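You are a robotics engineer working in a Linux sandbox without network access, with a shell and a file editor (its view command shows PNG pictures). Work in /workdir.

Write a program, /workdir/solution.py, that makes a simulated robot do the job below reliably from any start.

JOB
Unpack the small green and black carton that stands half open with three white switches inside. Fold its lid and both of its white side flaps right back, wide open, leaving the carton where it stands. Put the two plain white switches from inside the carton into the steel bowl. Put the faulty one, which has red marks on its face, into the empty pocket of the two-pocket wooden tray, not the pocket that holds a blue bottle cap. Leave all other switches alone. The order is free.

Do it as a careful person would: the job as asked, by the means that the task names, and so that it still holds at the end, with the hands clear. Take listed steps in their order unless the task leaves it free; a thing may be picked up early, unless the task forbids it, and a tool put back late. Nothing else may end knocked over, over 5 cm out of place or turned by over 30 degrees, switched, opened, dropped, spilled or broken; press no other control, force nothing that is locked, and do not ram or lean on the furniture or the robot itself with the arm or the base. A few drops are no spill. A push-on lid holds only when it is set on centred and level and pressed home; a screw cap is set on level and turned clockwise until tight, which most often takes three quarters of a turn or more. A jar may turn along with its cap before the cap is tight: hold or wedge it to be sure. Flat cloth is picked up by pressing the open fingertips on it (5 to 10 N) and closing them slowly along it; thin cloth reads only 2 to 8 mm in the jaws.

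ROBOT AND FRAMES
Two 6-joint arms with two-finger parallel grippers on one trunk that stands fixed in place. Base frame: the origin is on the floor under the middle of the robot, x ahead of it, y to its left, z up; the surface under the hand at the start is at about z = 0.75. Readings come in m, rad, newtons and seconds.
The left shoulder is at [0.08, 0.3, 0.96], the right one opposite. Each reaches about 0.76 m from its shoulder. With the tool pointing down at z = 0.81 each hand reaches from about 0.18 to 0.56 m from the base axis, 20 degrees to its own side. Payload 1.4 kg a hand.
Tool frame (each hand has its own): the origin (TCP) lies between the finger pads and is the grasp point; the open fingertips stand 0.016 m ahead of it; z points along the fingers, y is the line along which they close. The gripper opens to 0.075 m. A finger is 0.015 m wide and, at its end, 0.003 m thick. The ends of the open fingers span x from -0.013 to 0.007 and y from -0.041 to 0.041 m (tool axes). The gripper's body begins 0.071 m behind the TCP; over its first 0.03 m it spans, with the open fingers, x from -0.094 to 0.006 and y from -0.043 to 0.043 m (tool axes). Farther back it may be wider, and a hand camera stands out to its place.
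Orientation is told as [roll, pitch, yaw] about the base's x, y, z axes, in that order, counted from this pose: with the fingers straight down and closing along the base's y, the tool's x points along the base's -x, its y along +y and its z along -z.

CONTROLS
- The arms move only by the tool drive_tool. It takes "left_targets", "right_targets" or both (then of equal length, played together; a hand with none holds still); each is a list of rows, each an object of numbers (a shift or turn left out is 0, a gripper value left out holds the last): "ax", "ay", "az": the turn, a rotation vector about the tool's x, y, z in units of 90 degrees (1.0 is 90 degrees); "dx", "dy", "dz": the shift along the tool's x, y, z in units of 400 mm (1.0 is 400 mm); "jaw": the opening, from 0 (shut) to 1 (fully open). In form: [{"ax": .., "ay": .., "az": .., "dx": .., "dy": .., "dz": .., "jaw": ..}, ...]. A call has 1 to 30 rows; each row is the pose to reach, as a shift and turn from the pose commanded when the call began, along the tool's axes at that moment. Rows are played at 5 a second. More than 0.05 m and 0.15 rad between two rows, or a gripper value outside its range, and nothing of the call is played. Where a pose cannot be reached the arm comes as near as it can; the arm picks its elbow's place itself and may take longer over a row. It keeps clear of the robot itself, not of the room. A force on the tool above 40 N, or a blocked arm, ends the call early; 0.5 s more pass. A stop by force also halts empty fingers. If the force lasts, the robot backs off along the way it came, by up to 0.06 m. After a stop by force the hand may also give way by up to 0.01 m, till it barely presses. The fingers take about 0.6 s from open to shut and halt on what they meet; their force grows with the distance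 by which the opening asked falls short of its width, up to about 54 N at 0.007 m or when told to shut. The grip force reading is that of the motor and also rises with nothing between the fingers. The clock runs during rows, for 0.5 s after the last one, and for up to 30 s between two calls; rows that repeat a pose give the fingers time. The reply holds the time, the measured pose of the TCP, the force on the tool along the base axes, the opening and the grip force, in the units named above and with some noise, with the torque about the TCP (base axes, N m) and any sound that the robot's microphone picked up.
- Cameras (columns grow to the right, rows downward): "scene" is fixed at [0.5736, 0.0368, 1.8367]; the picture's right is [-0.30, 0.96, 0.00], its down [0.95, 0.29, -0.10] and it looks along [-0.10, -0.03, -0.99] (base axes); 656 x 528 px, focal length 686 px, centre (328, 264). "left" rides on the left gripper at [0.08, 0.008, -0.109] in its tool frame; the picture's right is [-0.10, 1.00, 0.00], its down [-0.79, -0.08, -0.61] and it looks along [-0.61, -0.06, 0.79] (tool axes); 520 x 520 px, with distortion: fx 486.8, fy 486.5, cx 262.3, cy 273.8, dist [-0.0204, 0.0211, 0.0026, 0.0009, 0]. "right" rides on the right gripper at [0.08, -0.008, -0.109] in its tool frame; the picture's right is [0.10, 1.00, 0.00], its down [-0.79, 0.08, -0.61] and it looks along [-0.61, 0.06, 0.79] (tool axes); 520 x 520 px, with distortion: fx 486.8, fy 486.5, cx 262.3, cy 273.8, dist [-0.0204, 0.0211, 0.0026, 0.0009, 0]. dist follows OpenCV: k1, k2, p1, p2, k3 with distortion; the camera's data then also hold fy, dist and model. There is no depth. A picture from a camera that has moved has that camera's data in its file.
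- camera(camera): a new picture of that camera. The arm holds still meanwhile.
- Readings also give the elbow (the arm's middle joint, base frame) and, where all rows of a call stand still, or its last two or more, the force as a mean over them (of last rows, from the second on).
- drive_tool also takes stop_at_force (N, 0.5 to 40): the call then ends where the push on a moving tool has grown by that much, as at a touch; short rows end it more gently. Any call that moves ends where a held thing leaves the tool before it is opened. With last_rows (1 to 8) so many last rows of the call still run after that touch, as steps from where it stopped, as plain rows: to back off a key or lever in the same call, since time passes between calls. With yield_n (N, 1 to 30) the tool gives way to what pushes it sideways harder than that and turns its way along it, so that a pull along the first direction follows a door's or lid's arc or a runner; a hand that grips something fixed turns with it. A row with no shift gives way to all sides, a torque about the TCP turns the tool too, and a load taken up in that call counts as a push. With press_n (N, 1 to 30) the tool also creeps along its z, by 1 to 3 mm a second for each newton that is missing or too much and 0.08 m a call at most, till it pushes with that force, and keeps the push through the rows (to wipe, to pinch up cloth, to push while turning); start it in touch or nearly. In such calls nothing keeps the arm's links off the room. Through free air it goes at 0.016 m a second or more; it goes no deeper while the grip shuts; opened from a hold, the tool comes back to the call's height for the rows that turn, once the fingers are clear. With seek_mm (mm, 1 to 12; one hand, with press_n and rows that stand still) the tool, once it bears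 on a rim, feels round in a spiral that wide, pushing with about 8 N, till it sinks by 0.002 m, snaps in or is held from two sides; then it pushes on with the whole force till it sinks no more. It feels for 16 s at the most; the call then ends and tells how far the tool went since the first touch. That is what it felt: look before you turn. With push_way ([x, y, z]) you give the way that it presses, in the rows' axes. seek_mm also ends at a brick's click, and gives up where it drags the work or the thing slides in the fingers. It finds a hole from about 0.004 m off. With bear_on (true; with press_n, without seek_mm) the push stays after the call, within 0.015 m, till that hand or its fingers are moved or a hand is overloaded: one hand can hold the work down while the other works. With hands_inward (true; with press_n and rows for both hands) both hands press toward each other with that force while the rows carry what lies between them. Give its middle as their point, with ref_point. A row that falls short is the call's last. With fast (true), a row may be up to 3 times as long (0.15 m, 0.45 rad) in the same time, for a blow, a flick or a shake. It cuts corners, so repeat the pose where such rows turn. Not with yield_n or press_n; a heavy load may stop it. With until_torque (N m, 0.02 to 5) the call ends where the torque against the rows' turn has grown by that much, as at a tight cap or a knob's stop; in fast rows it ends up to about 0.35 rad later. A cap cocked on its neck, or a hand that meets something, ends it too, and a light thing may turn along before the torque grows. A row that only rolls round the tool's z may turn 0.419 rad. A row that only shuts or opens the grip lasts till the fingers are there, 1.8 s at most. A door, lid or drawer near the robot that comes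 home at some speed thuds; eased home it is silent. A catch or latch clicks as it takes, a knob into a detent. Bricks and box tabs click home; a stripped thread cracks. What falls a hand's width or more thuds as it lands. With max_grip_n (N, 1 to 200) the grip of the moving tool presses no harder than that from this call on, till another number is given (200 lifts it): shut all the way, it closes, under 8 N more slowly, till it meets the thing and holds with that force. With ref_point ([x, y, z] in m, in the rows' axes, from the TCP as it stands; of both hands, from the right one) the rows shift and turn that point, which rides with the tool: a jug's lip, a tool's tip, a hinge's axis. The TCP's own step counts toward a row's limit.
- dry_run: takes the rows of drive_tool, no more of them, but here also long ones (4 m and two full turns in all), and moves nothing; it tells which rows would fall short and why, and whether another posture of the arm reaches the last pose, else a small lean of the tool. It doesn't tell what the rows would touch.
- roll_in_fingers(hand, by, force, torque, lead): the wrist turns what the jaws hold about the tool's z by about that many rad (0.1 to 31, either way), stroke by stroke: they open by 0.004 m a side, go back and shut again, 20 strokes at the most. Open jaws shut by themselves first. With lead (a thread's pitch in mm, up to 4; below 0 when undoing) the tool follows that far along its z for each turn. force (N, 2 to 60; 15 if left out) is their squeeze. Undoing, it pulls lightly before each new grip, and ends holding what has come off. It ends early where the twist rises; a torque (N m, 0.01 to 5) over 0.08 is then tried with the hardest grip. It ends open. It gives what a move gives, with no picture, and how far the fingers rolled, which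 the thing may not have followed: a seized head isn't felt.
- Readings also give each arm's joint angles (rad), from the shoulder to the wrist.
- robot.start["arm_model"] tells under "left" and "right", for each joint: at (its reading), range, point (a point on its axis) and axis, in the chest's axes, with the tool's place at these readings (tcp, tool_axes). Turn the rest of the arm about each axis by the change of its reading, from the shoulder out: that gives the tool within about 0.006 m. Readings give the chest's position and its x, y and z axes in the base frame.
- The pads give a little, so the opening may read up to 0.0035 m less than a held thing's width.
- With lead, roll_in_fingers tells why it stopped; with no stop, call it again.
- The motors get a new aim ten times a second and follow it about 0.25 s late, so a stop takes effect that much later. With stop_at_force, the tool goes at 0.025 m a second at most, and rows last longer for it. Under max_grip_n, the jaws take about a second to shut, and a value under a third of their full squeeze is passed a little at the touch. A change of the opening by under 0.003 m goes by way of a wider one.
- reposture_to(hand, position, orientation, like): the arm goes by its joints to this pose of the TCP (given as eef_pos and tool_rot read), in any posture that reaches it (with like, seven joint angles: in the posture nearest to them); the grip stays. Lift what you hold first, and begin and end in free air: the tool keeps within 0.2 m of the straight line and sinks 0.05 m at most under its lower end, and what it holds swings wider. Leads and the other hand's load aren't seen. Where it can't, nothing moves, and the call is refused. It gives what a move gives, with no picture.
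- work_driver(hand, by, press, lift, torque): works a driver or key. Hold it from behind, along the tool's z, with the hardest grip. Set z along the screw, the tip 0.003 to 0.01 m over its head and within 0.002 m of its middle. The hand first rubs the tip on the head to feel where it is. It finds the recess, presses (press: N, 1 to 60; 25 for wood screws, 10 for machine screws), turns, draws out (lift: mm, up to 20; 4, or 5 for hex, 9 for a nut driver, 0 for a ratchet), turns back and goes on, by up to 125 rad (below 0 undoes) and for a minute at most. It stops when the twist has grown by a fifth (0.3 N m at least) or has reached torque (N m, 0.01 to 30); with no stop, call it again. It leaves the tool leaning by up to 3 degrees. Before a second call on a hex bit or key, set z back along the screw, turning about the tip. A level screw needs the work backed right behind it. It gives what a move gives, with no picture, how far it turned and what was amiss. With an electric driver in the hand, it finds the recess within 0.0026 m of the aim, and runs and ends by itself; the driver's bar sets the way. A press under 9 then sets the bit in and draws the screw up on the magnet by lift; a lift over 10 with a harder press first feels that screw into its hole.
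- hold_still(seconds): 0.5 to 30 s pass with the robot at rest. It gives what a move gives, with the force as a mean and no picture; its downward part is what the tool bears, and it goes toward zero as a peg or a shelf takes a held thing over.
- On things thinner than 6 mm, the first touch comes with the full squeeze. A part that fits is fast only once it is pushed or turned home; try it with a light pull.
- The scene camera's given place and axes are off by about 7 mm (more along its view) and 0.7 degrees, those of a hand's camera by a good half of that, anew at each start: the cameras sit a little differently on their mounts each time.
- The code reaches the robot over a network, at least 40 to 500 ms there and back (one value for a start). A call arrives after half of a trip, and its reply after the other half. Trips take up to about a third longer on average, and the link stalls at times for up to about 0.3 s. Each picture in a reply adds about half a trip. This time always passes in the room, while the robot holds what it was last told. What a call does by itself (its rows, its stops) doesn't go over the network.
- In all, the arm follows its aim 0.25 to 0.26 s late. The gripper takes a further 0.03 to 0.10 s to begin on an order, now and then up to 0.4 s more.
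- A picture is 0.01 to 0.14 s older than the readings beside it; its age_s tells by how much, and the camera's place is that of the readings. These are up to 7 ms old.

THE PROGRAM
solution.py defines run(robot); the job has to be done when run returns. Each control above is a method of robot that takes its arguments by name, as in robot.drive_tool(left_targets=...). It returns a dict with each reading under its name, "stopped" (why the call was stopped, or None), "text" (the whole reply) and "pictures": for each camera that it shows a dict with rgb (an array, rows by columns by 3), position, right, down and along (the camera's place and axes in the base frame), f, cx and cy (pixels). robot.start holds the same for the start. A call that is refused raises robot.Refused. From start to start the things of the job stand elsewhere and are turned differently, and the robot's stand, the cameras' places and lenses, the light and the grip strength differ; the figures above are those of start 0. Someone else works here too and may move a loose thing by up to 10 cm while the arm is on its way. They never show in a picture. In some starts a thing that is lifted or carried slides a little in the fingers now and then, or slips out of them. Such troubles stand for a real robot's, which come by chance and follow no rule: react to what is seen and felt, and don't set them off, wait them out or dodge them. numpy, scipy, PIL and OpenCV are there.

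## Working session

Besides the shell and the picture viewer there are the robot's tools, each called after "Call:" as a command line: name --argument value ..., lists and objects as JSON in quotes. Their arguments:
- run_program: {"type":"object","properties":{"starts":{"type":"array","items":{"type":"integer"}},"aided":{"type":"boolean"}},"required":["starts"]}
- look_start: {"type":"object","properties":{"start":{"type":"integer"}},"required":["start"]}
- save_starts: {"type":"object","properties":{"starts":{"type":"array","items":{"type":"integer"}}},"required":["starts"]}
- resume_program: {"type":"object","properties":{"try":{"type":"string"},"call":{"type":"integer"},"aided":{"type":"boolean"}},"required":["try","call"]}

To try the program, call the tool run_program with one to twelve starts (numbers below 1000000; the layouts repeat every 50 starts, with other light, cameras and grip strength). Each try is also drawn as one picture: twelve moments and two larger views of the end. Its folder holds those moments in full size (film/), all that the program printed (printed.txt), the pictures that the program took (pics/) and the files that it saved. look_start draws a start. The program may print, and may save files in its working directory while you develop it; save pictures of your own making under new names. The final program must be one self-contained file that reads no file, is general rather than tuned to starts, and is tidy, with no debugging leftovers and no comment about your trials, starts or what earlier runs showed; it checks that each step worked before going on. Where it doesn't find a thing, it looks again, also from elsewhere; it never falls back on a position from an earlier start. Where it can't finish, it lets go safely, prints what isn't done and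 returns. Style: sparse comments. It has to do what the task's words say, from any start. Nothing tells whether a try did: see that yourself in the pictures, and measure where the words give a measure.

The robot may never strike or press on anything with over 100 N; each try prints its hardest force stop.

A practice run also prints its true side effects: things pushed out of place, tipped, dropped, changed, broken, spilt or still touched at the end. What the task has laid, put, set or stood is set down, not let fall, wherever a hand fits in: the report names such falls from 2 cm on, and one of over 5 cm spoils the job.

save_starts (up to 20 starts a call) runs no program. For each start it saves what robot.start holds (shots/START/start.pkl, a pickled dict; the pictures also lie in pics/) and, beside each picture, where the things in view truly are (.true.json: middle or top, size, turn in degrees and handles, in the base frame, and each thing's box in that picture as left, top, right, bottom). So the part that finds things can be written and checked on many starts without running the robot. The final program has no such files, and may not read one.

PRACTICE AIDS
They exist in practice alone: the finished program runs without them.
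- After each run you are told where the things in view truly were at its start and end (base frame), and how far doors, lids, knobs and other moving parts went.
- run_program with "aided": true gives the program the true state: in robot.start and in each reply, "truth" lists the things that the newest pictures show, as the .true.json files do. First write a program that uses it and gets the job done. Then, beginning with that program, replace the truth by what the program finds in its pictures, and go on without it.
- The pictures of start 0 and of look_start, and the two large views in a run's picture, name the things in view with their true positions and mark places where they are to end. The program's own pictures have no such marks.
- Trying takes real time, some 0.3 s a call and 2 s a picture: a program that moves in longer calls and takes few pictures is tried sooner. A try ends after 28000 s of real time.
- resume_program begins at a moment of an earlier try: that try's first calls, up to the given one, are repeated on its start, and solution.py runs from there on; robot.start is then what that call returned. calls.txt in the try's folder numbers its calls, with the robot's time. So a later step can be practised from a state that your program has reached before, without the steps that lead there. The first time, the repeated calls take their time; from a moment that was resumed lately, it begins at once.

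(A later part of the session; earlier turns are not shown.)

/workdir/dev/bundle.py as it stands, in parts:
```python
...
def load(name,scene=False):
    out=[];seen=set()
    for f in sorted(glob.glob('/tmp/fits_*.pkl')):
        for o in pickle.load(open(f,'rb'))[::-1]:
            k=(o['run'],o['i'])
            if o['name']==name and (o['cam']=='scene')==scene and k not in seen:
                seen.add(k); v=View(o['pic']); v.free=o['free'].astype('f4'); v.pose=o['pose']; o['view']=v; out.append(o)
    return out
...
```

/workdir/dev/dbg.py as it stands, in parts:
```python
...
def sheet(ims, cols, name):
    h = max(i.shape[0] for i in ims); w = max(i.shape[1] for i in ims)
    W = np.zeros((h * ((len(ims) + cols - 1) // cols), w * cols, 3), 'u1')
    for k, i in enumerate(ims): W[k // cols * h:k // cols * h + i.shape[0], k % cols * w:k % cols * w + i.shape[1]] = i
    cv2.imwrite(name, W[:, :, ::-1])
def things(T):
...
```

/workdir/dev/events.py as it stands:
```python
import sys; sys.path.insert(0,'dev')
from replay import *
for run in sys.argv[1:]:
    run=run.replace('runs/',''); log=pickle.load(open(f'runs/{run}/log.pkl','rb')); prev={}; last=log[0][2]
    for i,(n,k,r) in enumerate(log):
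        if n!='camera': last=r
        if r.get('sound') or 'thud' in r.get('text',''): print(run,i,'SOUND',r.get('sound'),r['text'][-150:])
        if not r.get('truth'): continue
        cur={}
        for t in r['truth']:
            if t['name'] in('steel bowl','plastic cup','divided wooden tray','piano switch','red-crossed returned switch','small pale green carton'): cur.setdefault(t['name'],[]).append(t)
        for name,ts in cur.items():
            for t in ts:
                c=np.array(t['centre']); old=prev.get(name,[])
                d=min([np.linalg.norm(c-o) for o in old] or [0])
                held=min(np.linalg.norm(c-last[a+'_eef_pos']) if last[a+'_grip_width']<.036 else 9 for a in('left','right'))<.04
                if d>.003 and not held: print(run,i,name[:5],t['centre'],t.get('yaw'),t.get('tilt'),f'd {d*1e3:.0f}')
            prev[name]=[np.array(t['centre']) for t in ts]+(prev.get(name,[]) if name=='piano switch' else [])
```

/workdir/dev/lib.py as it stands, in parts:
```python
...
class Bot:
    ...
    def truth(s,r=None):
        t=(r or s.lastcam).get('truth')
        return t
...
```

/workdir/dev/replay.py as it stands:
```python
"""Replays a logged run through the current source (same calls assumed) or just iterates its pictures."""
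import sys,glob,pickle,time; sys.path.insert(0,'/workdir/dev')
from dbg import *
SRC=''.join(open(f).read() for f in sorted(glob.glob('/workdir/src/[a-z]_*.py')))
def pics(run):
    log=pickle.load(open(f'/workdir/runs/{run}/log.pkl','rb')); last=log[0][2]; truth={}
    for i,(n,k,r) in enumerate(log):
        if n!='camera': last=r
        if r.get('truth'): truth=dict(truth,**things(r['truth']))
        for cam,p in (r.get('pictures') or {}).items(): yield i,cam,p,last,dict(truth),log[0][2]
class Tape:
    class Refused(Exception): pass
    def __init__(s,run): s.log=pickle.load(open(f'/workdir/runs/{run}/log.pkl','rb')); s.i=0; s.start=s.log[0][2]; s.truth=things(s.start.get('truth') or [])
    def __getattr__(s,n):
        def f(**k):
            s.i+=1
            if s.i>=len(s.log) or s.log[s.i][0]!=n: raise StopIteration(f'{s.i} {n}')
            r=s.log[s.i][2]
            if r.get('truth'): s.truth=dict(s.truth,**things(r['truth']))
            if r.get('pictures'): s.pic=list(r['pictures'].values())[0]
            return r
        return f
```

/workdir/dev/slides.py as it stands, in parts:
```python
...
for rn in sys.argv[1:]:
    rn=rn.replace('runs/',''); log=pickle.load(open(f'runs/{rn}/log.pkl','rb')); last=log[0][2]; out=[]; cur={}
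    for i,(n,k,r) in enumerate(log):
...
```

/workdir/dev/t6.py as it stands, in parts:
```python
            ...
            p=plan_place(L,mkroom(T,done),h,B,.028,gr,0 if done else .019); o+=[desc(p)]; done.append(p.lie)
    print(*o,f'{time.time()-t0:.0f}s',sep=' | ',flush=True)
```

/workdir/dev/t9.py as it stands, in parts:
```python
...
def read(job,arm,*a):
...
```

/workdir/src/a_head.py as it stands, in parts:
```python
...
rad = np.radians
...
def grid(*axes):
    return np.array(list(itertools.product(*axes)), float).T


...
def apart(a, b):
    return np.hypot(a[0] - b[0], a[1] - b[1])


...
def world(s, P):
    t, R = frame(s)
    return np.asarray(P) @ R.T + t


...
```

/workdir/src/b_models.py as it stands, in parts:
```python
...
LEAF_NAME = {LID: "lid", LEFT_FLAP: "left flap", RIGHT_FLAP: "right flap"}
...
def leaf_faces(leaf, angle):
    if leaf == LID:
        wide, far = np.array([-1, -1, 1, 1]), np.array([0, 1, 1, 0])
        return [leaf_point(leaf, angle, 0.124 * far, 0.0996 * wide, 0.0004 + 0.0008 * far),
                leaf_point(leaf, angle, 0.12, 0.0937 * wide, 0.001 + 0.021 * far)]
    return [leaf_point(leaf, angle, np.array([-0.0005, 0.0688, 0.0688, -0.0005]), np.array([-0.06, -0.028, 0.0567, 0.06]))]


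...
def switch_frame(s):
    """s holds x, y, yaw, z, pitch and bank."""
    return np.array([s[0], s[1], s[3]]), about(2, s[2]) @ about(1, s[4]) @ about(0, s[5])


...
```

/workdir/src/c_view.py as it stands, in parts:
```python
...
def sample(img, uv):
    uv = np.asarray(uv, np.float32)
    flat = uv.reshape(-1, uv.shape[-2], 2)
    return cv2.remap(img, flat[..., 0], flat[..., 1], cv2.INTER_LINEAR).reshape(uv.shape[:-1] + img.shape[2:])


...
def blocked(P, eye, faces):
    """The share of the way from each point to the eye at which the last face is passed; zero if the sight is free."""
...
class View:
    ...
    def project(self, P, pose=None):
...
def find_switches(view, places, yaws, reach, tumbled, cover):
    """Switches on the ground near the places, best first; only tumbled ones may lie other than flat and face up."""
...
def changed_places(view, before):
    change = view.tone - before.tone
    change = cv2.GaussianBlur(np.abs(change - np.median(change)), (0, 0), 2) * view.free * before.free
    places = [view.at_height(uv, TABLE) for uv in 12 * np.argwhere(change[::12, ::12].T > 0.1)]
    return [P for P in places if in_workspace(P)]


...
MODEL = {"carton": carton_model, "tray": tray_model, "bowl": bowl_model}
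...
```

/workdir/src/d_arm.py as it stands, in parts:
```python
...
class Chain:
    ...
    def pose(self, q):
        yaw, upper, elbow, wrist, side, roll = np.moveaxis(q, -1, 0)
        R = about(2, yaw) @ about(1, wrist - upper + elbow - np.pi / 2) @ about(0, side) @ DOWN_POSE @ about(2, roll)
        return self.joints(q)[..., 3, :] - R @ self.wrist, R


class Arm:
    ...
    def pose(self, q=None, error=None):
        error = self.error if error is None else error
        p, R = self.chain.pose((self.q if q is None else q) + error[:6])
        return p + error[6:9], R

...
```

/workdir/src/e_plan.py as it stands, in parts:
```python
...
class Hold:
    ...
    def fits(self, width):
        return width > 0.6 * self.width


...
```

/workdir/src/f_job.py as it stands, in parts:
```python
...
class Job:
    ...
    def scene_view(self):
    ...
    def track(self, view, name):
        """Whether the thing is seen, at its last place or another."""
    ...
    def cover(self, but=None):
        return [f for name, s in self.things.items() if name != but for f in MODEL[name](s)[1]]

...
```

```bash
cd /workdir; for s in 218 219 222; do echo == $s; grep -E "at |>>>|close|switches|red \[" runs/019_start$s/notes.txt | cut -c1-330 | sed -n '8,24p'; done; ls runs/019_start218/dbg runs/019_start219/dbg | tr '\n' ' '
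```

```text
== 218
[51 t149] >>> Looking again: the switch has left the fingers
[54 t154] switches [(0.94, 1.0, [526.8, -51.8, 758.5], [5.6, 0.0]), (0.89, 1.0, [519.0, 33.8, 760.5], [0.3, 0.0]), (0.76, 1.0, [512.5, -98.2, 760.5], [3.6, 0.0]), (0.72, 0.64, [507.0, 74.6, 764.0], [0.5, -80.0]), (0.47, 0.63, [456.7, -93.1, 762.0], [90.5, -80.0])] [('red', [0.503, -0.098, 0.76], -177.0, 0), ('pia', [0.51, 0.035,
[54 t154] red [0.015 0.017 0.121]
[56 t168] close 0.73 0.72 moved [-1.4, -0.7, -0.5] 0.6 [0.5, -0.3] red 0.266
[58 t175] close 1.0 0.05 moved [-2.0, -0.1, 0.0] -0.4 [0.5, -0.3] red 0
[60 t179] close 0.0 0.0 moved [15.4, -13.8, 0.0] 0.0 [0.5, -0.3] red 0
[62 t184] at switch right cost 20.8 gap 2.6 tilt 15 elbow 31 miss [0.4, -0.5, 0.7] F [0.6, 0.1, 1.4] w 0.0744 
[63 t185] >>> drop hook
[65 t190] >>> Looking again: the switch has left the fingers
[68 t197] switches [(0.93, 1.0, [526.6, -52.5, 758.5], [7.6, 0.0]), (0.92, 0.34, [494.2, -127.3, 761.5], [-0.2, 180.0]), (0.9, 1.0, [518.7, 33.2, 760.5], [0.3, 0.0]), (0.74, 1.0, [497.6, -89.0, 764.0], [-4.5, -80.0]), (0.72, 0.64, [506.7, 73.8, 764.0], [-0.1, -80.0])] [('red', [0.488, -0.088, 0.764], 175.0, 80), ('pia', [0.51, 0
[68 t197] red [0.016 0.03  0.014]
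[70 t218] close NONE
[70 t218] >>> Looking again: the switch isn't where it was
[73 t224] switches [(0.93, 1.0, [526.6, -52.5, 758.5], [7.6, 0.0]), (0.88, 1.0, [518.8, 33.2, 760.5], [0.2, 0.0]), (0.86, 0.37, [494.2, -127.3, 761.5], [0.5, 180.0]), (0.72, 0.64, [506.8, 73.8, 764.0], [-0.1, -80.0]), (0.72, 1.0, [497.4, -89.5, 762.0], [-5.0, -80.0])] [('red', [0.488, -0.088, 0.764], 175.0, 80), ('pia', [0.51, 0
[73 t224] red [0.015 0.014 0.03 ]
[75 t241] close NONE
[75 t241] >>> Looking again: the switch isn't where it was
== 219
[50 t137] >>> Looking again: the switch has left the fingers
[53 t142] switches [(0.96, 1.0, [509.2, 79.9, 760.5], [-0.3, 0.0]), (0.94, 1.0, [511.2, 3.2, 760.5], [142.8, 0.0]), (0.54, 0.34, [511.3, -81.5, 761.5], [-0.9, 180.0]), (0.5, 0.37, [533.4, -80.6, 761.5], [1.6, 180.0]), (0.5, 0.32, [571.9, -68.3, 762.0], [1.3, -80.0])] [('red', [0.53, -0.057, 0.764], 179.0, 80), ('pia', [0.522, 0.
[53 t142] red [-0.001 -0.001]
[55 t156] close 0.92 1.0 moved [-0.3, -0.6, -0.7] -0.3 [-0.2, 0.6] red 0.0
[57 t160] close 0.76 0.77 moved [0.1, 0.6, 0.0] 0.2 [-0.2, 0.6] red 0
[59 t163] close 0.73 1.0 moved [-0.1, 0.5, 0.0] -0.2 [-0.2, 0.6] red 0
[60 t166] at switch left cost 0.0 gap 8.0 tilt 30 elbow 61 miss [-0.5, 0.2, -1.5] F [-5.0, 2.4, 1.7] w 0.0437 
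[62 t171] >>> drop hook
[66 t179] >>> Looking again: the switch has left the fingers
[69 t184] switches [(0.97, 1.0, [509.2, 79.8, 758.5], [0.9, 0.0]), (0.93, 1.0, [534.8, 36.5, 760.5], [147.6, 0.0]), (0.89, 0.33, [573.3, 63.5, 762.0], [88.7, -80.0]), (0.46, 0.34, [510.9, -80.7, 761.5], [-0.1, 180.0]), (0.45, 1.0, [516.3, -55.7, 762.0], [-2.1, -80.0])] [('red', [0.53, -0.057, 0.764], 179.0, 80), ('pia', [0.522, 
[69 t184] red [0.001 0.014 0.03 ]
[71 t204] close NONE
[71 t204] >>> Looking again: the switch isn't where it was
[74 t211] switches [(0.94, 1.0, [509.3, 79.9, 760.5], [-0.7, 0.0]), (0.93, 1.0, [534.8, 36.2, 758.5], [147.5, 0.0]), (0.59, 0.67, [564.2, 63.7, 762.0], [89.3, 80.0]), (0.5, 0.31, [512.4, -79.3, 758.5], [-1.2, 0.0]), (0.48, 1.0, [515.7, -55.8, 762.0], [-1.8, -80.0])] [('red', [0.53, -0.057, 0.764], 179.0, 80), ('pia', [0.522, 0.0
[74 t211] red [0.001 0.015]
[76 t230] close 0.91 1.0 moved [-0.9, 0.4, 2.0] 0.8 [-0.8, 0.5] red 0.021
[78 t235] close 0.87 0.73 moved [0.3, 0.5, 0.0] -0.3 [-0.8, 0.5] red 0
== 222
[49 t131] switches [(0.97, 1.0, [558.6, 37.5, 760.5], [0.3, 0.0]), (0.92, 1.0, [558.7, -62.6, 760.5], [-0.9, 0.0]), (0.84, 1.0, [589.7, -28.8, 760.5], [17.9, 0.0])] [('red', [0.589, -0.035, 0.767], -159.0, 22), ('pia', [0.556, 0.03, 0.76], -180.0, 0), ('pia', [0.556, -0.07, 0.76], 179.0, 0)]
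[49 t131] red [0.022 0.016 0.23 ]
[51 t139] close 0.58 1.0 moved [-4.8, -1.3, 0.0] 2.6 [0.0, 0.0] red 0.132
[53 t143] close 0.52 0.71 moved [3.6, 1.3, 0.0] -0.9 [0.0, 0.0] red 0
[55 t146] close 0.4 1.0 moved [0.7, 0.0, 0.0] -1.2 [0.0, 0.0] red 0
[56 t148] at switch right cost 3.3 gap 6.7 tilt 32 elbow 41 miss [-0.2, 0.4, -1.8] F [-6.4, -3.0, 0.7] w 0.044 
[57 t150] >>> drop hook
[58 t152] >>> Looking again: the switch has left the fingers
[61 t160] switches [(0.97, 1.0, [559.0, -65.9, 758.5], [-2.4, 0.0]), (0.95, 1.0, [558.7, 37.5, 760.5], [0.3, 0.0]), (0.94, 1.0, [588.2, -23.8, 758.5], [13.3, 0.0]), (0.8, 0.3, [500.8, 16.5, 762.0], [88.5, 80.0]), (0.5, 0.7, [512.4, 39.5, 762.0], [90.5, -80.0])] [('red', [0.585, -0.031, 0.76], -167.0, 0), ('pia', [0.556, 0.03, 0.
[61 t160] red [0.017 0.022 0.219]
[63 t175] close 0.91 1.0 moved [0.0, 0.1, 0.9] 0.3 [0.3, 0.2] red 0.293
[65 t179] close 0.88 0.72 moved [0.9, 0.3, 0.0] -0.1 [0.3, 0.2] red 0
[67 t182] close 0.71 1.0 moved [0.8, 0.2, 0.0] -0.1 [0.3, 0.2] red 0
[69 t186] at switch right cost 2.3 gap 7.0 tilt 33 elbow 39 miss [-0.4, 0.2, -1.4] F [-6.6, -3.9, 1.0] w 0.0436 
[71 t190] >>> drop hook
[75 t198] >>> Looking again: the switch has left the fingers
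[78 t203] switches [(1.0, 1.0, [564.3, -60.0, 758.5], [0.7, 0.0]), (0.95, 1.0, [558.8, 37.2, 760.5], [-0.2, 0.0]), (0.92, 1.0, [583.8, -92.6, 758.5], [-8.7, 0.0]), (0.71, 0.64, [502.4, 51.9, 762.0], [90.3, 80.0]), (0.5, 0.42, [506.3, -75.2, 762.0], [84.5, -80.0])] [('red', [0.581, -0.1, 0.76], 170.0, 0), ('pia', [0.557, 0.03, 0.
runs/019_start218/dbg: 007_carton.jpg 009_carton.jpg 014_carton.jpg 018_carton.jpg 020_carton.jpg 024_carton.jpg 028_carton.jpg 030_carton.jpg 035_carton.jpg 037_sw.jpg 039_carton.jpg 039_close.jpg 041_carton.jpg 041_close.jpg 043_carton.jpg 043_close.jpg 049_tray.jpg 054_sw.jpg 056_carton.jpg 056_close.jpg 058_carton.jpg 058_close.jpg 060_carton.jpg 060_close.jpg 068_sw.jpg 070_carton.jpg 070_close.jpg 073_sw.jpg 075_carton.jpg 075_close.jpg 078_sw.jpg 080_carton.jpg 080_close.jpg 083_sw.jpg 085_carton.jpg 085_close.jpg 088_sw.jpg 090_carton.jpg 090_close.jpg 093_sw.jpg 095_carton.jpg 095_close.jpg 098_sw.jpg 100_carton.jpg 100_close.jpg 103_sw.jpg 105_carton.jpg 105_close.jpg 108_sw.jpg 110_carton.jpg 110_close.jpg 113_sw.jpg 115_carton.jpg 115_close.jpg 118_sw.jpg 120_carton.jpg 120_close.jpg 123_sw.jpg 125_carton.jpg 125_close.jpg 128_sw.jpg 130_carton.jpg 130_close.jpg 132_carton.jpg 132_close.jpg 134_carton.jpg 134_close.jpg 138_sw.jpg 140_carton.jpg 140_close.jpg 144_carton.jpg 148_carton.jpg 152_carton.jpg  runs/019_start219/dbg: 007_carton.jpg 009_carton.jpg 013_carton.jpg 017_carton.jpg 019_carton.jpg 023_carton.jpg 027_carton.jpg 029_carton.jpg 034_carton.jpg 036_sw.jpg 038_carton.jpg 038_close.jpg 040_carton.jpg 040_close.jpg 042_carton.jpg 042_close.jpg 048_tray.jpg 053_sw.jpg 055_carton.jpg 055_close.jpg 057_carton.jpg 057_close.jpg 059_carton.jpg 059_close.jpg 064_bowl.jpg 069_sw.jpg 071_carton.jpg 071_close.jpg 074_sw.jpg 076_carton.jpg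 076_close.jpg 078_carton.jpg 078_close.jpg 080_carton.jpg 080_close.jpg 086_bowl.jpg 088_bowl.jpg 090_bowl.jpg 092_bowl.jpg 096_bowl.jpg 096_close.jpg 099_sw.jpg 101_bowl.jpg 101_close.jpg 103_bowl.jpg 103_close.jpg 105_bowl.jpg 105_close.jpg 109_sw.jpg 111_bowl.jpg 111_close.jpg 114_sw.jpg 116_bowl.jpg 116_close.jpg 119_sw.jpg 121_bowl.jpg 121_close.jpg 124_sw.jpg 126_bowl.jpg 126_close.jpg 129_sw.jpg 131_bowl.jpg 131_close.jpg 133_bowl.jpg 133_close.jpg 135_bowl.jpg 135_close.jpg 139_sw.jpg 141_bowl.jpg 141_close.jpg 143_bowl.jpg 143_close.jpg 145_bowl.jpg 145_close.jpg 149_sw.jpg 151_bowl.jpg 151_close.jpg 153_bowl.jpg 153_close.jpg 155_bowl.jpg 155_close.jpg 159_sw.jpg 161_bowl.jpg 161_close.jpg 164_sw.jpg 166_bowl.jpg 166_close.jpg 169_sw.jpg 171_bowl.jpg 171_close.jpg 174_sw.jpg 176_bowl.jpg 176_close.jpg 178_bowl.jpg 178_close.jpg 180_bowl.jpg 180_close.jpg 185_carton.jpg 189_carton.jpg 193_carton.jpg 
```

```bash
cd /workdir && python3 - <<'E'
import sys; sys.path.insert(0,'dev')
from replay import *
exec(SRC); ims=[]
for rn,calls in (('019_start218',(54,68)),('019_start219',(53,99)),('019_start222',(49,78))):
    for i,cam,p,last,T,st in pics(rn):
        if i in calls:
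            v=View(p); u=v.project(np.r_[T['carton'][:2]+[0.02,0.05],.76]).astype(int)
            ims.append(cv2.resize(v.rgb[max(u[1]-85,0):u[1]+85,u[0]-130:u[0]+150],None,fx=2.6,fy=2.6,interpolation=cv2.INTER_CUBIC))
sheet(ims,2,'/tmp/v.png')
E
grep -E "switches" runs/019_start219/notes.txt | sed -n '5,7p' | cut -c1-330
```

```text
[99 t275] switches [(0.97, 1.0, [509.1, 79.9, 760.5], [-0.2, 0.0]), (0.89, 1.0, [638.3, 218.1, 758.5], [158.9, 0.0]), (0.68, 0.68, [630.4, 190.2, 762.0], [164.5, -80.0]), (0.51, 1.0, [515.5, -55.8, 762.0], [-1.9, -80.0]), (0.46, 0.34, [510.9, -80.1, 761.5], [-0.8, 180.0])] [('red', [0.53, -0.057, 0.764], 179.0, 80), ('pia', [0.5
[109 t310] switches [(0.97, 1.0, [509.2, 80.0, 760.5], [-0.1, 0.0]), (0.86, 1.0, [638.3, 218.0, 758.5], [160.2, 0.0]), (0.68, 0.68, [630.3, 190.2, 762.0], [164.0, -80.0]), (0.51, 1.0, [515.8, -55.6, 762.0], [-1.3, -80.0]), (0.46, 0.34, [510.9, -80.1, 761.5], [-0.8, 180.0])] [('red', [0.53, -0.057, 0.764], 179.0, 80), ('pia', [0.
[114 t335] switches [(0.97, 1.0, [509.1, 79.9, 760.5], [178.5, 0.0]), (0.86, 1.0, [638.3, 218.0, 758.5], [160.1, 0.0]), (0.76, 0.64, [629.5, 190.3, 762.0], [163.9, -80.0]), (0.48, 1.0, [515.5, -55.8, 762.0], [-2.0, -80.0]), (0.46, 0.34, [510.9, -80.0, 761.5], [-0.7, 180.0])] [('red', [0.53, -0.057, 0.764], 179.0, 80), ('pia', [0
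```

View /tmp/v.png

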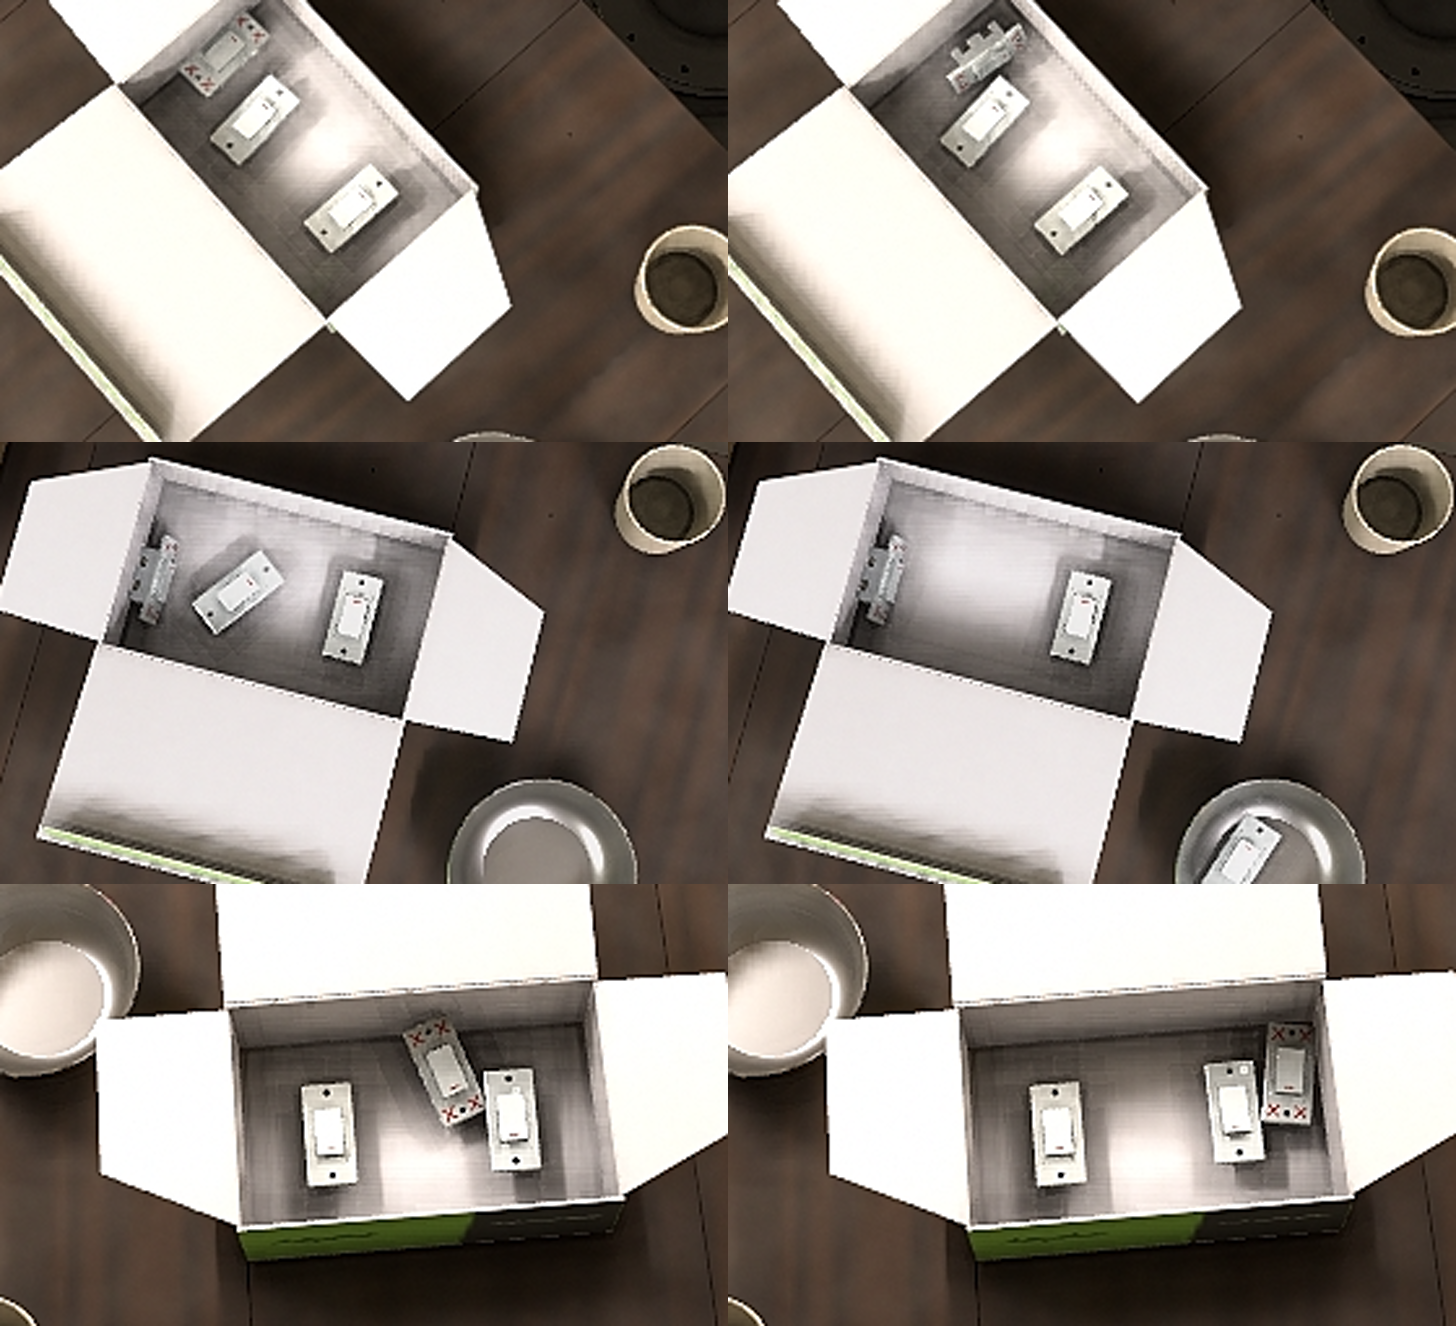

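```bash
cd /workdir && python3 dev/events.py runs/019_start222 | head -5; sed -n '/36 t/,/49 t/p' runs/019_start222/notes.txt | grep -v track | cut -c1-200; ls runs/019_start222/dbg | sed -n '10,18p'; python3 dev/events.py runs/015* runs/016* runs/017* runs/018* runs/013* | grep -v SOUND | awk '$NF>20' | awk '{print}' | head -60
```

```text
019_start222 43 red-c [0.583, -0.035, 0.768] -177.0 27 d 32
019_start222 45 red-c [0.586, -0.037, 0.767] 170.0 25 d 4
019_start222 46 red-c [0.589, -0.035, 0.766] -159.0 22 d 4
019_start222 58 red-c [0.585, -0.031, 0.76] -167.0 0 d 8
019_start222 72 red-c [0.581, -0.1, 0.76] 170.0 0 d 99
[36 t100] cups [[ 0.705 -0.303  1.   ]
 [ 0.439  0.218  0.95 ]]
[36 t100] switches [(0.97, 1.0, [558.2, -12.6, 760.5], [0.5, 0.0]), (0.97, 1.0, [558.4, -62.3, 760.5], [-0.1, 0.0]), (0.96, 1.0, [558.2, 37.3, 760.5], [0.8, 0.0])] [('red', [0.556, -0.02, 0.76], 180.0
[36 t100] red [0.166 0.016 0.021]
[38 t107] align right carton sc 0.96 n 336 |z| 0.7 moved [-0.2, -0.5] ang [0.1, 169.2, 174.7, 174.5] true [-0.0, 170.0, 175.0, 174.5]
[38 t107] close 0.76 1.0 moved [-0.2, -0.3, 0.0] -0.3 [0.0, 0.0] red 0.272
[40 t112] align right carton sc 0.83 n 164 |z| 0.6 moved [0.2, 0.2] ang [0.0, 170.0, 174.8, 174.5] true [-0.0, 170.0, 175.0, 174.5]
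[40 t112] close 0.67 0.8 moved [0.3, 0.1, 0.0] 0.1 [0.0, 0.0] red 0
[42 t114] align right carton sc 0.86 n 146 |z| 0.7 moved [0.1, 0.2] ang [0.0, 170.1, 174.3, 174.5] true [-0.0, 170.0, 175.0, 174.5]
[42 t114] close 0.56 0.71 moved [0.5, -0.0, 0.0] -0.0 [0.0, 0.0] red 0
[44 t118] at switch right cost 0.0 gap 8.5 tilt 27 elbow 39 miss [-0.0, 0.2, -3.2] F [-5.8, -3.3, 2.4] w 0.0447 
[46 t122] >>> Looking again: the fingers missed the switch
036_sw.jpg
038_carton.jpg
038_close.jpg
040_carton.jpg
040_close.jpg
042_carton.jpg
042_close.jpg
049_sw.jpg
051_carton.jpg
015_start108 111 piano [0.799, 0.177, 0.766] 155.0 0 d 31
015_start108 111 steel [0.809, 0.186, 0.773] 35.0 0 d 38
015_start108 120 steel [0.828, 0.176, 0.773] 31.0 0 d 22
015_start121 57 piano [0.509, 0.033, 0.76] -178.0 0 d 47
016_start204 64 piano [0.535, -0.024, 0.76] -177.0 0 d 47
016_start205 61 piano [0.56, -0.016, 0.76] -180.0 0 d 46
016_start209 64 piano [0.554, -0.03, 0.76] 178.0 0 d 41
016_start210 64 piano [0.547, -0.077, 0.76] -178.0 0 d 43
heard: thud
017_start214 48 red-c [0.524, -0.344, 0.763] 90.0 0 d 141
017_start214 91 piano [0.551, -0.06, 0.76] 177.0 0 d 41
017_start215 63 piano [0.539, -0.029, 0.76] -178.0 0 d 31
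heard: thud
017_start215 82 piano [0.549, 0.142, 0.758] 73.0 0 d 90
heard: thud
017_start216 51 red-c [0.533, -0.222, 0.767] -178.0 80 d 142
017_start216 72 piano [0.543, 0.012, 0.76] 173.0 0 d 31
017_start217 65 piano [0.55, 0.127, 0.823] -164.0 6 d 67
017_start217 67 steel [0.731, 0.236, 0.773] 37.0 0 d 86
018_start108 120 piano [0.776, 0.233, 0.765] 175.0 0 d 22
013_start21 83 small [0.508, 0.026, 0.813] -94.0 19 d 31
013_start21 84 small [0.51, 0.015, 0.782] -92.0 0 d 33
013_start39 82 small [0.586, 0.029, 0.812] -91.0 18 d 30
013_start39 83 small [0.586, 0.014, 0.782] -91.0 0 d 34
013_start8 66 piano [0.777, 0.193, 0.766] 131.0 1 d 25
```

```bash
cd /workdir && python3 - <<'E'
import pickle,numpy as np
for run,i,name in (('015_start121',57,'pia'),('016_start204',64,'pia'),('016_start205',61,'pia'),('016_start209',64,'pia'),('016_start210',64,'pia'),('017_start214',91,'pia'),('017_start215',63,'pia'),('017_start216',72,'pia'),('017_start217',67,'ste'),('019_start222',43,'red')):
    log=pickle.load(open(f'runs/{run}/log.pkl','rb'))
    def th(k): return [np.array(t['centre']) for t in log[k][2].get('truth') or [] if t['name'].startswith(name) and 'rocker' not in t['name']]
    new=th(i); old=th(i-1); o=max(old,key=lambda c:min(np.linalg.norm(c-n) for n in new)); n=max(new,key=lambda c:min(np.linalg.norm(c-x) for x in old))
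    out=[]
    for k in range(i-6,i+1):
        r=log[k][2]
        if log[k][0]!='camera': out.append(f"t{r['t']:.1f} d{min(np.linalg.norm(o-r[a+'_eef_pos']) for a in('left','right'))*1e3:.0f}")
        else: out.append('cam')
    print(run,o,((n-o)*1e3).round(),out)
E
```

```text
015_start121 [ 0.51 -0.02  0.76] [-1. 53.  0.] ['t140.5 d510', 'cam', 't146.9 d130', 'cam', 't150.5 d86', 'cam', 't154.1 d19']
016_start204 [0.542 0.03  0.76 ] [ -7. -54.   0.] ['t143.1 d518', 'cam', 't149.6 d126', 'cam', 't153.1 d86', 'cam', 't156.8 d16']
016_start205 [0.556 0.03  0.76 ] [  4. -46.   0.] ['t145.7 d526', 'cam', 't152.6 d130', 'cam', 't156.5 d94', 'cam', 't160.3 d19']
016_start209 [0.565 0.03  0.76 ] [-11. -60.   0.] ['t142.4 d532', 'cam', 't148.9 d130', 'cam', 't152.5 d96', 'cam', 't156.0 d24']
016_start210 [ 0.544 -0.02   0.76 ] [  3. -57.   0.] ['t163.3 d525', 'cam', 't171.4 d133', 'cam', 't175.6 d100', 'cam', 't179.9 d27']
017_start214 [ 0.543 -0.119  0.831] [  8.  59. -71.] ['t228.9 d19', 'cam', 't231.5 d40', 't232.5 d41', 't233.9 d41', 't236.9 d39', 't241.6 d299']
017_start215 [ 0.51 -0.04  0.76] [29. 11.  0.] ['t173.9 d494', 'cam', 't182.8 d131', 'cam', 't187.5 d97', 'cam', 't190.9 d67']
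017_start216 [ 0.536 -0.016  0.833] [  7.  28. -73.] ['t204.3 d10', 'cam', 't207.8 d48', 't209.2 d52', 't210.9 d52', 't214.3 d26', 't219.2 d289']
017_start217 [0.659 0.283 0.773] [ 72. -47.   0.] ['t189.3 d265', 't190.6 d265', 't192.3 d266', 't195.7 d277', 't200.1 d174', 'cam', 't204.6 d99']
019_start222 [ 0.556 -0.02   0.76 ] [ 27. -15.   8.] ['t107.4 d133', 'cam', 't111.6 d95', 'cam', 't114.2 d63', 'cam', 't116.9 d22']
```

```bash
cd /workdir && cat > dev/t14.py <<'E'
"""Stray candidates in logged scene pictures: score, share, change, truth."""
import sys,io; sys.path.insert(0,'dev')
from replay import *
exec(SRC); np.set_printoptions(suppress=True,linewidth=200)
for rn in sys.argv[1:]:
    log=pickle.load(open(f'runs/{rn}/log.pkl','rb')); tape=Tape(rn); job=Job(tape); seen=[]
    for i,cam,p,last,T,st in pics(rn):
        if cam!='scene' or i==0 or 'carton' not in T or T['carton'][3:].min()<rad(160): continue
        key=np.sort([round(x,2) for t in T['sw'] for x in t['centre']]).tolist()
        if key in seen or any(t['centre'][2]>.9 for t in T['sw']): continue
        seen.append(key)
        for a in job.arms: a.read(last)
        class C: camera=lambda s,**k:{'pictures':{'scene':p}}
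        job.robot=C(); v=job.scene_view()
        if not job.things: job.things={'carton':T['carton'].copy()}; job.scores['carton']=2; first=v
        for n in MODEL: job.track(v,n)
        if v is first: continue
        off=(job.things['carton']-T['carton'])[:2]; c=job.things['carton']; eye=v.pose[0]
        places=np.array([*world(c,grid([-0.025,0,0.025],np.linspace(-0.075,0.075,7),[0.002]).T)]+changed_places(v,first))
        places+=blocked(places,eye,[world(c,leaf_faces(l,c[l])[0]) for l in LEAF_NAME])[:,None]*(eye-places)
        t0=time.time(); fits=find_switches(v,places,rad(np.arange(0,180,15)),.014,True,job.cover())
        ch=v.tone-first.tone; ch=cv2.GaussianBlur(np.abs(ch-np.median(ch)),(0,0),2)
        o=[]; found=set()
        for f in fits[:8]:
            P,R=switch_frame(f.x); m=sample(ch,v.project(P+np.c_[grid(np.linspace(-.02,.02,5),[-.005,.005]).T,np.zeros(10)]@R.T)).mean()
            k=min(range(len(T['sw'])),key=lambda k:apart(T['sw'][k]['centre'],f.x[:2]-off)); t=T['sw'][k]; d=apart(t['centre'],f.x[:2]-off)
            if d<.012: found.add(k)
            if f.score>.4: o.append(f"{'T'+str(t.get('tilt')) if d<.012 else 'f'}:{f.score:.2f}/{f.marks.share:.1f}/c{m:.2f}/b{np.degrees(f.x[5]):.0f}")
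        print(rn[-3:],i,len(places),f'{time.time()-t0:.0f}s',*o,'MISSED',[(t['centre'],t.get('tilt')) for k,t in enumerate(T['sw']) if k not in found],flush=True)
E
(python3 dev/t14.py 017_start214 017_start215 017_start216 017_start217 > /tmp/a.txt & python3 dev/t14.py 019_start218 019_start219 019_start220 019_start222 > /tmp/b.txt; wait); cat /tmp/a.txt /tmp/b.txt | sed 's/MISSED \[\]//'
```

```text
214 51 40 8s T0:0.97/1.0/c0.01/b0 T0:0.97/1.0/c0.01/b0 T0:0.92/1.0/c0.74/b0 f:0.57/0.9/c0.13/b80 f:0.54/0.8/c0.33/b180 f:0.45/0.8/c0.09/b80 
214 96 51 9s T0:1.00/1.0/c0.03/b0 T0:0.95/1.0/c0.74/b0 T0:0.91/1.0/c0.22/b0 f:0.57/0.9/c0.13/b80 f:0.54/0.8/c0.33/b180 f:0.45/0.8/c0.09/b80 
215 71 34 6s T0:1.00/1.0/c0.02/b0 T0:0.99/1.0/c0.06/b0 T0:0.84/0.9/c0.28/b0 
215 88 33 6s T0:1.00/1.0/c0.02/b0 T0:1.00/1.0/c0.06/b0 f:0.82/0.4/c0.01/b0 f:0.74/0.6/c0.00/b180 MISSED [([0.549, 0.142, 0.758], 0)]
215 95 34 6s T0:1.00/1.0/c0.02/b0 T0:1.00/1.0/c0.06/b0 f:0.74/0.6/c0.00/b180 f:0.52/0.5/c0.01/b180 
216 54 42 9s T0:0.97/1.0/c0.01/b0 T0:0.94/1.0/c0.01/b0 f:0.76/0.6/c0.00/b-80 f:0.69/0.6/c0.00/b80 T80:0.63/1.0/c0.25/b80 f:0.50/1.0/c0.04/b80 
216 77 49 8s T0:0.97/1.0/c0.00/b0 T0:0.97/1.0/c0.38/b0 f:0.79/0.6/c0.00/b-80 f:0.69/0.6/c0.00/b80 f:0.60/0.8/c0.45/b180 f:0.59/0.6/c0.03/b-80 f:0.52/0.9/c0.04/b80 MISSED [([0.533, -0.222, 0.767], 80)]
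216 99 61 10s T0:0.97/1.0/c0.37/b0 T80:0.87/1.0/c0.55/b-80 T80:0.63/1.0/c0.25/b80 f:0.62/0.6/c0.01/b80 f:0.55/0.5/c0.31/b-80 f:0.52/0.9/c0.04/b80 
217 70 143 24s T0:0.97/1.0/c0.05/b0 T0:0.93/1.0/c0.01/b0 T6:0.93/1.0/c0.17/b0 f:0.69/0.4/c0.19/b80 f:0.50/0.3/c0.09/b0 f:0.44/0.9/c0.44/b80 
218 53 46 8s T0:0.91/1.0/c0.35/b0 T0:0.90/1.0/c0.01/b0 T0:0.78/1.0/c0.12/b0 f:0.72/0.6/c0.01/b-80 f:0.44/0.9/c0.04/b180 
218 67 50 8s T0:0.93/1.0/c0.34/b0 T0:0.90/1.0/c0.03/b0 f:0.86/0.3/c0.08/b180 T80:0.75/1.0/c0.20/b-80 f:0.72/0.6/c0.04/b-80 f:0.56/0.6/c0.04/b80 f:0.52/0.8/c0.00/b80 f:0.44/0.9/c0.08/b180 
219 52 45 7s T0:0.96/1.0/c0.02/b0 T0:0.94/1.0/c0.34/b0 f:0.71/0.4/c0.03/b180 f:0.50/0.3/c0.04/b-80 f:0.44/0.7/c0.14/b-80 T80:0.42/1.0/c0.19/b-80 
219 68 47 8s T0:0.93/1.0/c0.26/b0 T0:0.91/1.0/c0.02/b0 f:0.56/0.7/c0.14/b80 T80:0.47/1.0/c0.19/b-80 f:0.44/0.7/c0.13/b-80 
219 98 55 12s T0:1.00/1.0/c0.02/b0 T0:0.91/1.0/c0.41/b0 f:0.67/0.7/c0.11/b-80 T80:0.51/1.0/c0.19/b-80 f:0.44/0.7/c0.12/b-80 f:0.43/0.8/c0.13/b80 
220 51 46 8s T0:1.00/1.0/c0.07/b0 T0:1.00/1.0/c0.01/b0 T0:0.81/1.0/c0.42/b0 f:0.57/1.0/c0.12/b-80 f:0.50/0.6/c0.01/b80 f:0.48/0.7/c0.03/b-80 
220 68 53 8s T0:1.00/1.0/c0.07/b0 T0:1.00/1.0/c0.01/b0 T5:0.91/1.0/c0.31/b0 f:0.59/0.4/c0.50/b180 f:0.55/1.0/c0.12/b-80 f:0.52/0.7/c0.15/b180 f:0.51/0.9/c0.07/b-80 f:0.50/0.6/c0.00/b80 
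220 92 54 10s T0:1.00/1.0/c0.81/b0 T0:1.00/1.0/c0.06/b0 T0:1.00/1.0/c0.01/b0 f:0.78/0.7/c0.04/b0 f:0.55/0.6/c0.01/b80 f:0.50/0.9/c0.02/b80 f:0.50/0.9/c0.00/b80 f:0.42/0.7/c0.02/b-80 
220 116 80 16s T0:1.00/1.0/c0.06/b0 T0:1.00/1.0/c0.81/b0 f:0.78/0.7/c0.04/b0 f:0.55/0.6/c0.01/b80 f:0.54/0.9/c0.02/b80 f:0.50/0.9/c0.00/b80 f:0.50/0.6/c0.01/b80 f:0.44/1.0/c0.63/b-80 MISSED [([0.689, 0.3, 0.765], 0)]
220 141 100 17s T0:1.00/1.0/c0.81/b0 T0:0.99/1.0/c0.29/b0 T0:0.90/1.0/c0.19/b0 f:0.78/0.7/c0.04/b0 f:0.54/0.9/c0.02/b80 f:0.51/0.8/c0.15/b-80 f:0.51/0.6/c0.01/b80 f:0.50/0.9/c0.00/b80 
222 49 44 9s T0:0.97/1.0/c0.03/b0 T0:0.92/1.0/c0.04/b0 T22:0.84/1.0/c0.39/b0 f:0.67/0.5/c0.09/b0 
222 60 54 9s T0:0.97/1.0/c0.03/b0 T0:0.97/1.0/c0.09/b0 T0:0.94/1.0/c0.31/b0 f:0.64/0.3/c0.02/b80 f:0.55/0.7/c0.08/b-80 f:0.48/0.7/c0.08/b-80 f:0.48/0.7/c0.06/b-80 f:0.44/0.5/c0.13/b80 
222 77 71 11s T0:1.00/1.0/c0.15/b0 T0:0.95/1.0/c0.03/b0 T0:0.92/1.0/c0.31/b0 f:0.70/0.9/c0.04/b-80 f:0.52/0.7/c0.06/b-80 f:0.47/0.7/c0.12/b-80 f:0.45/0.9/c0.41/b-80 
```

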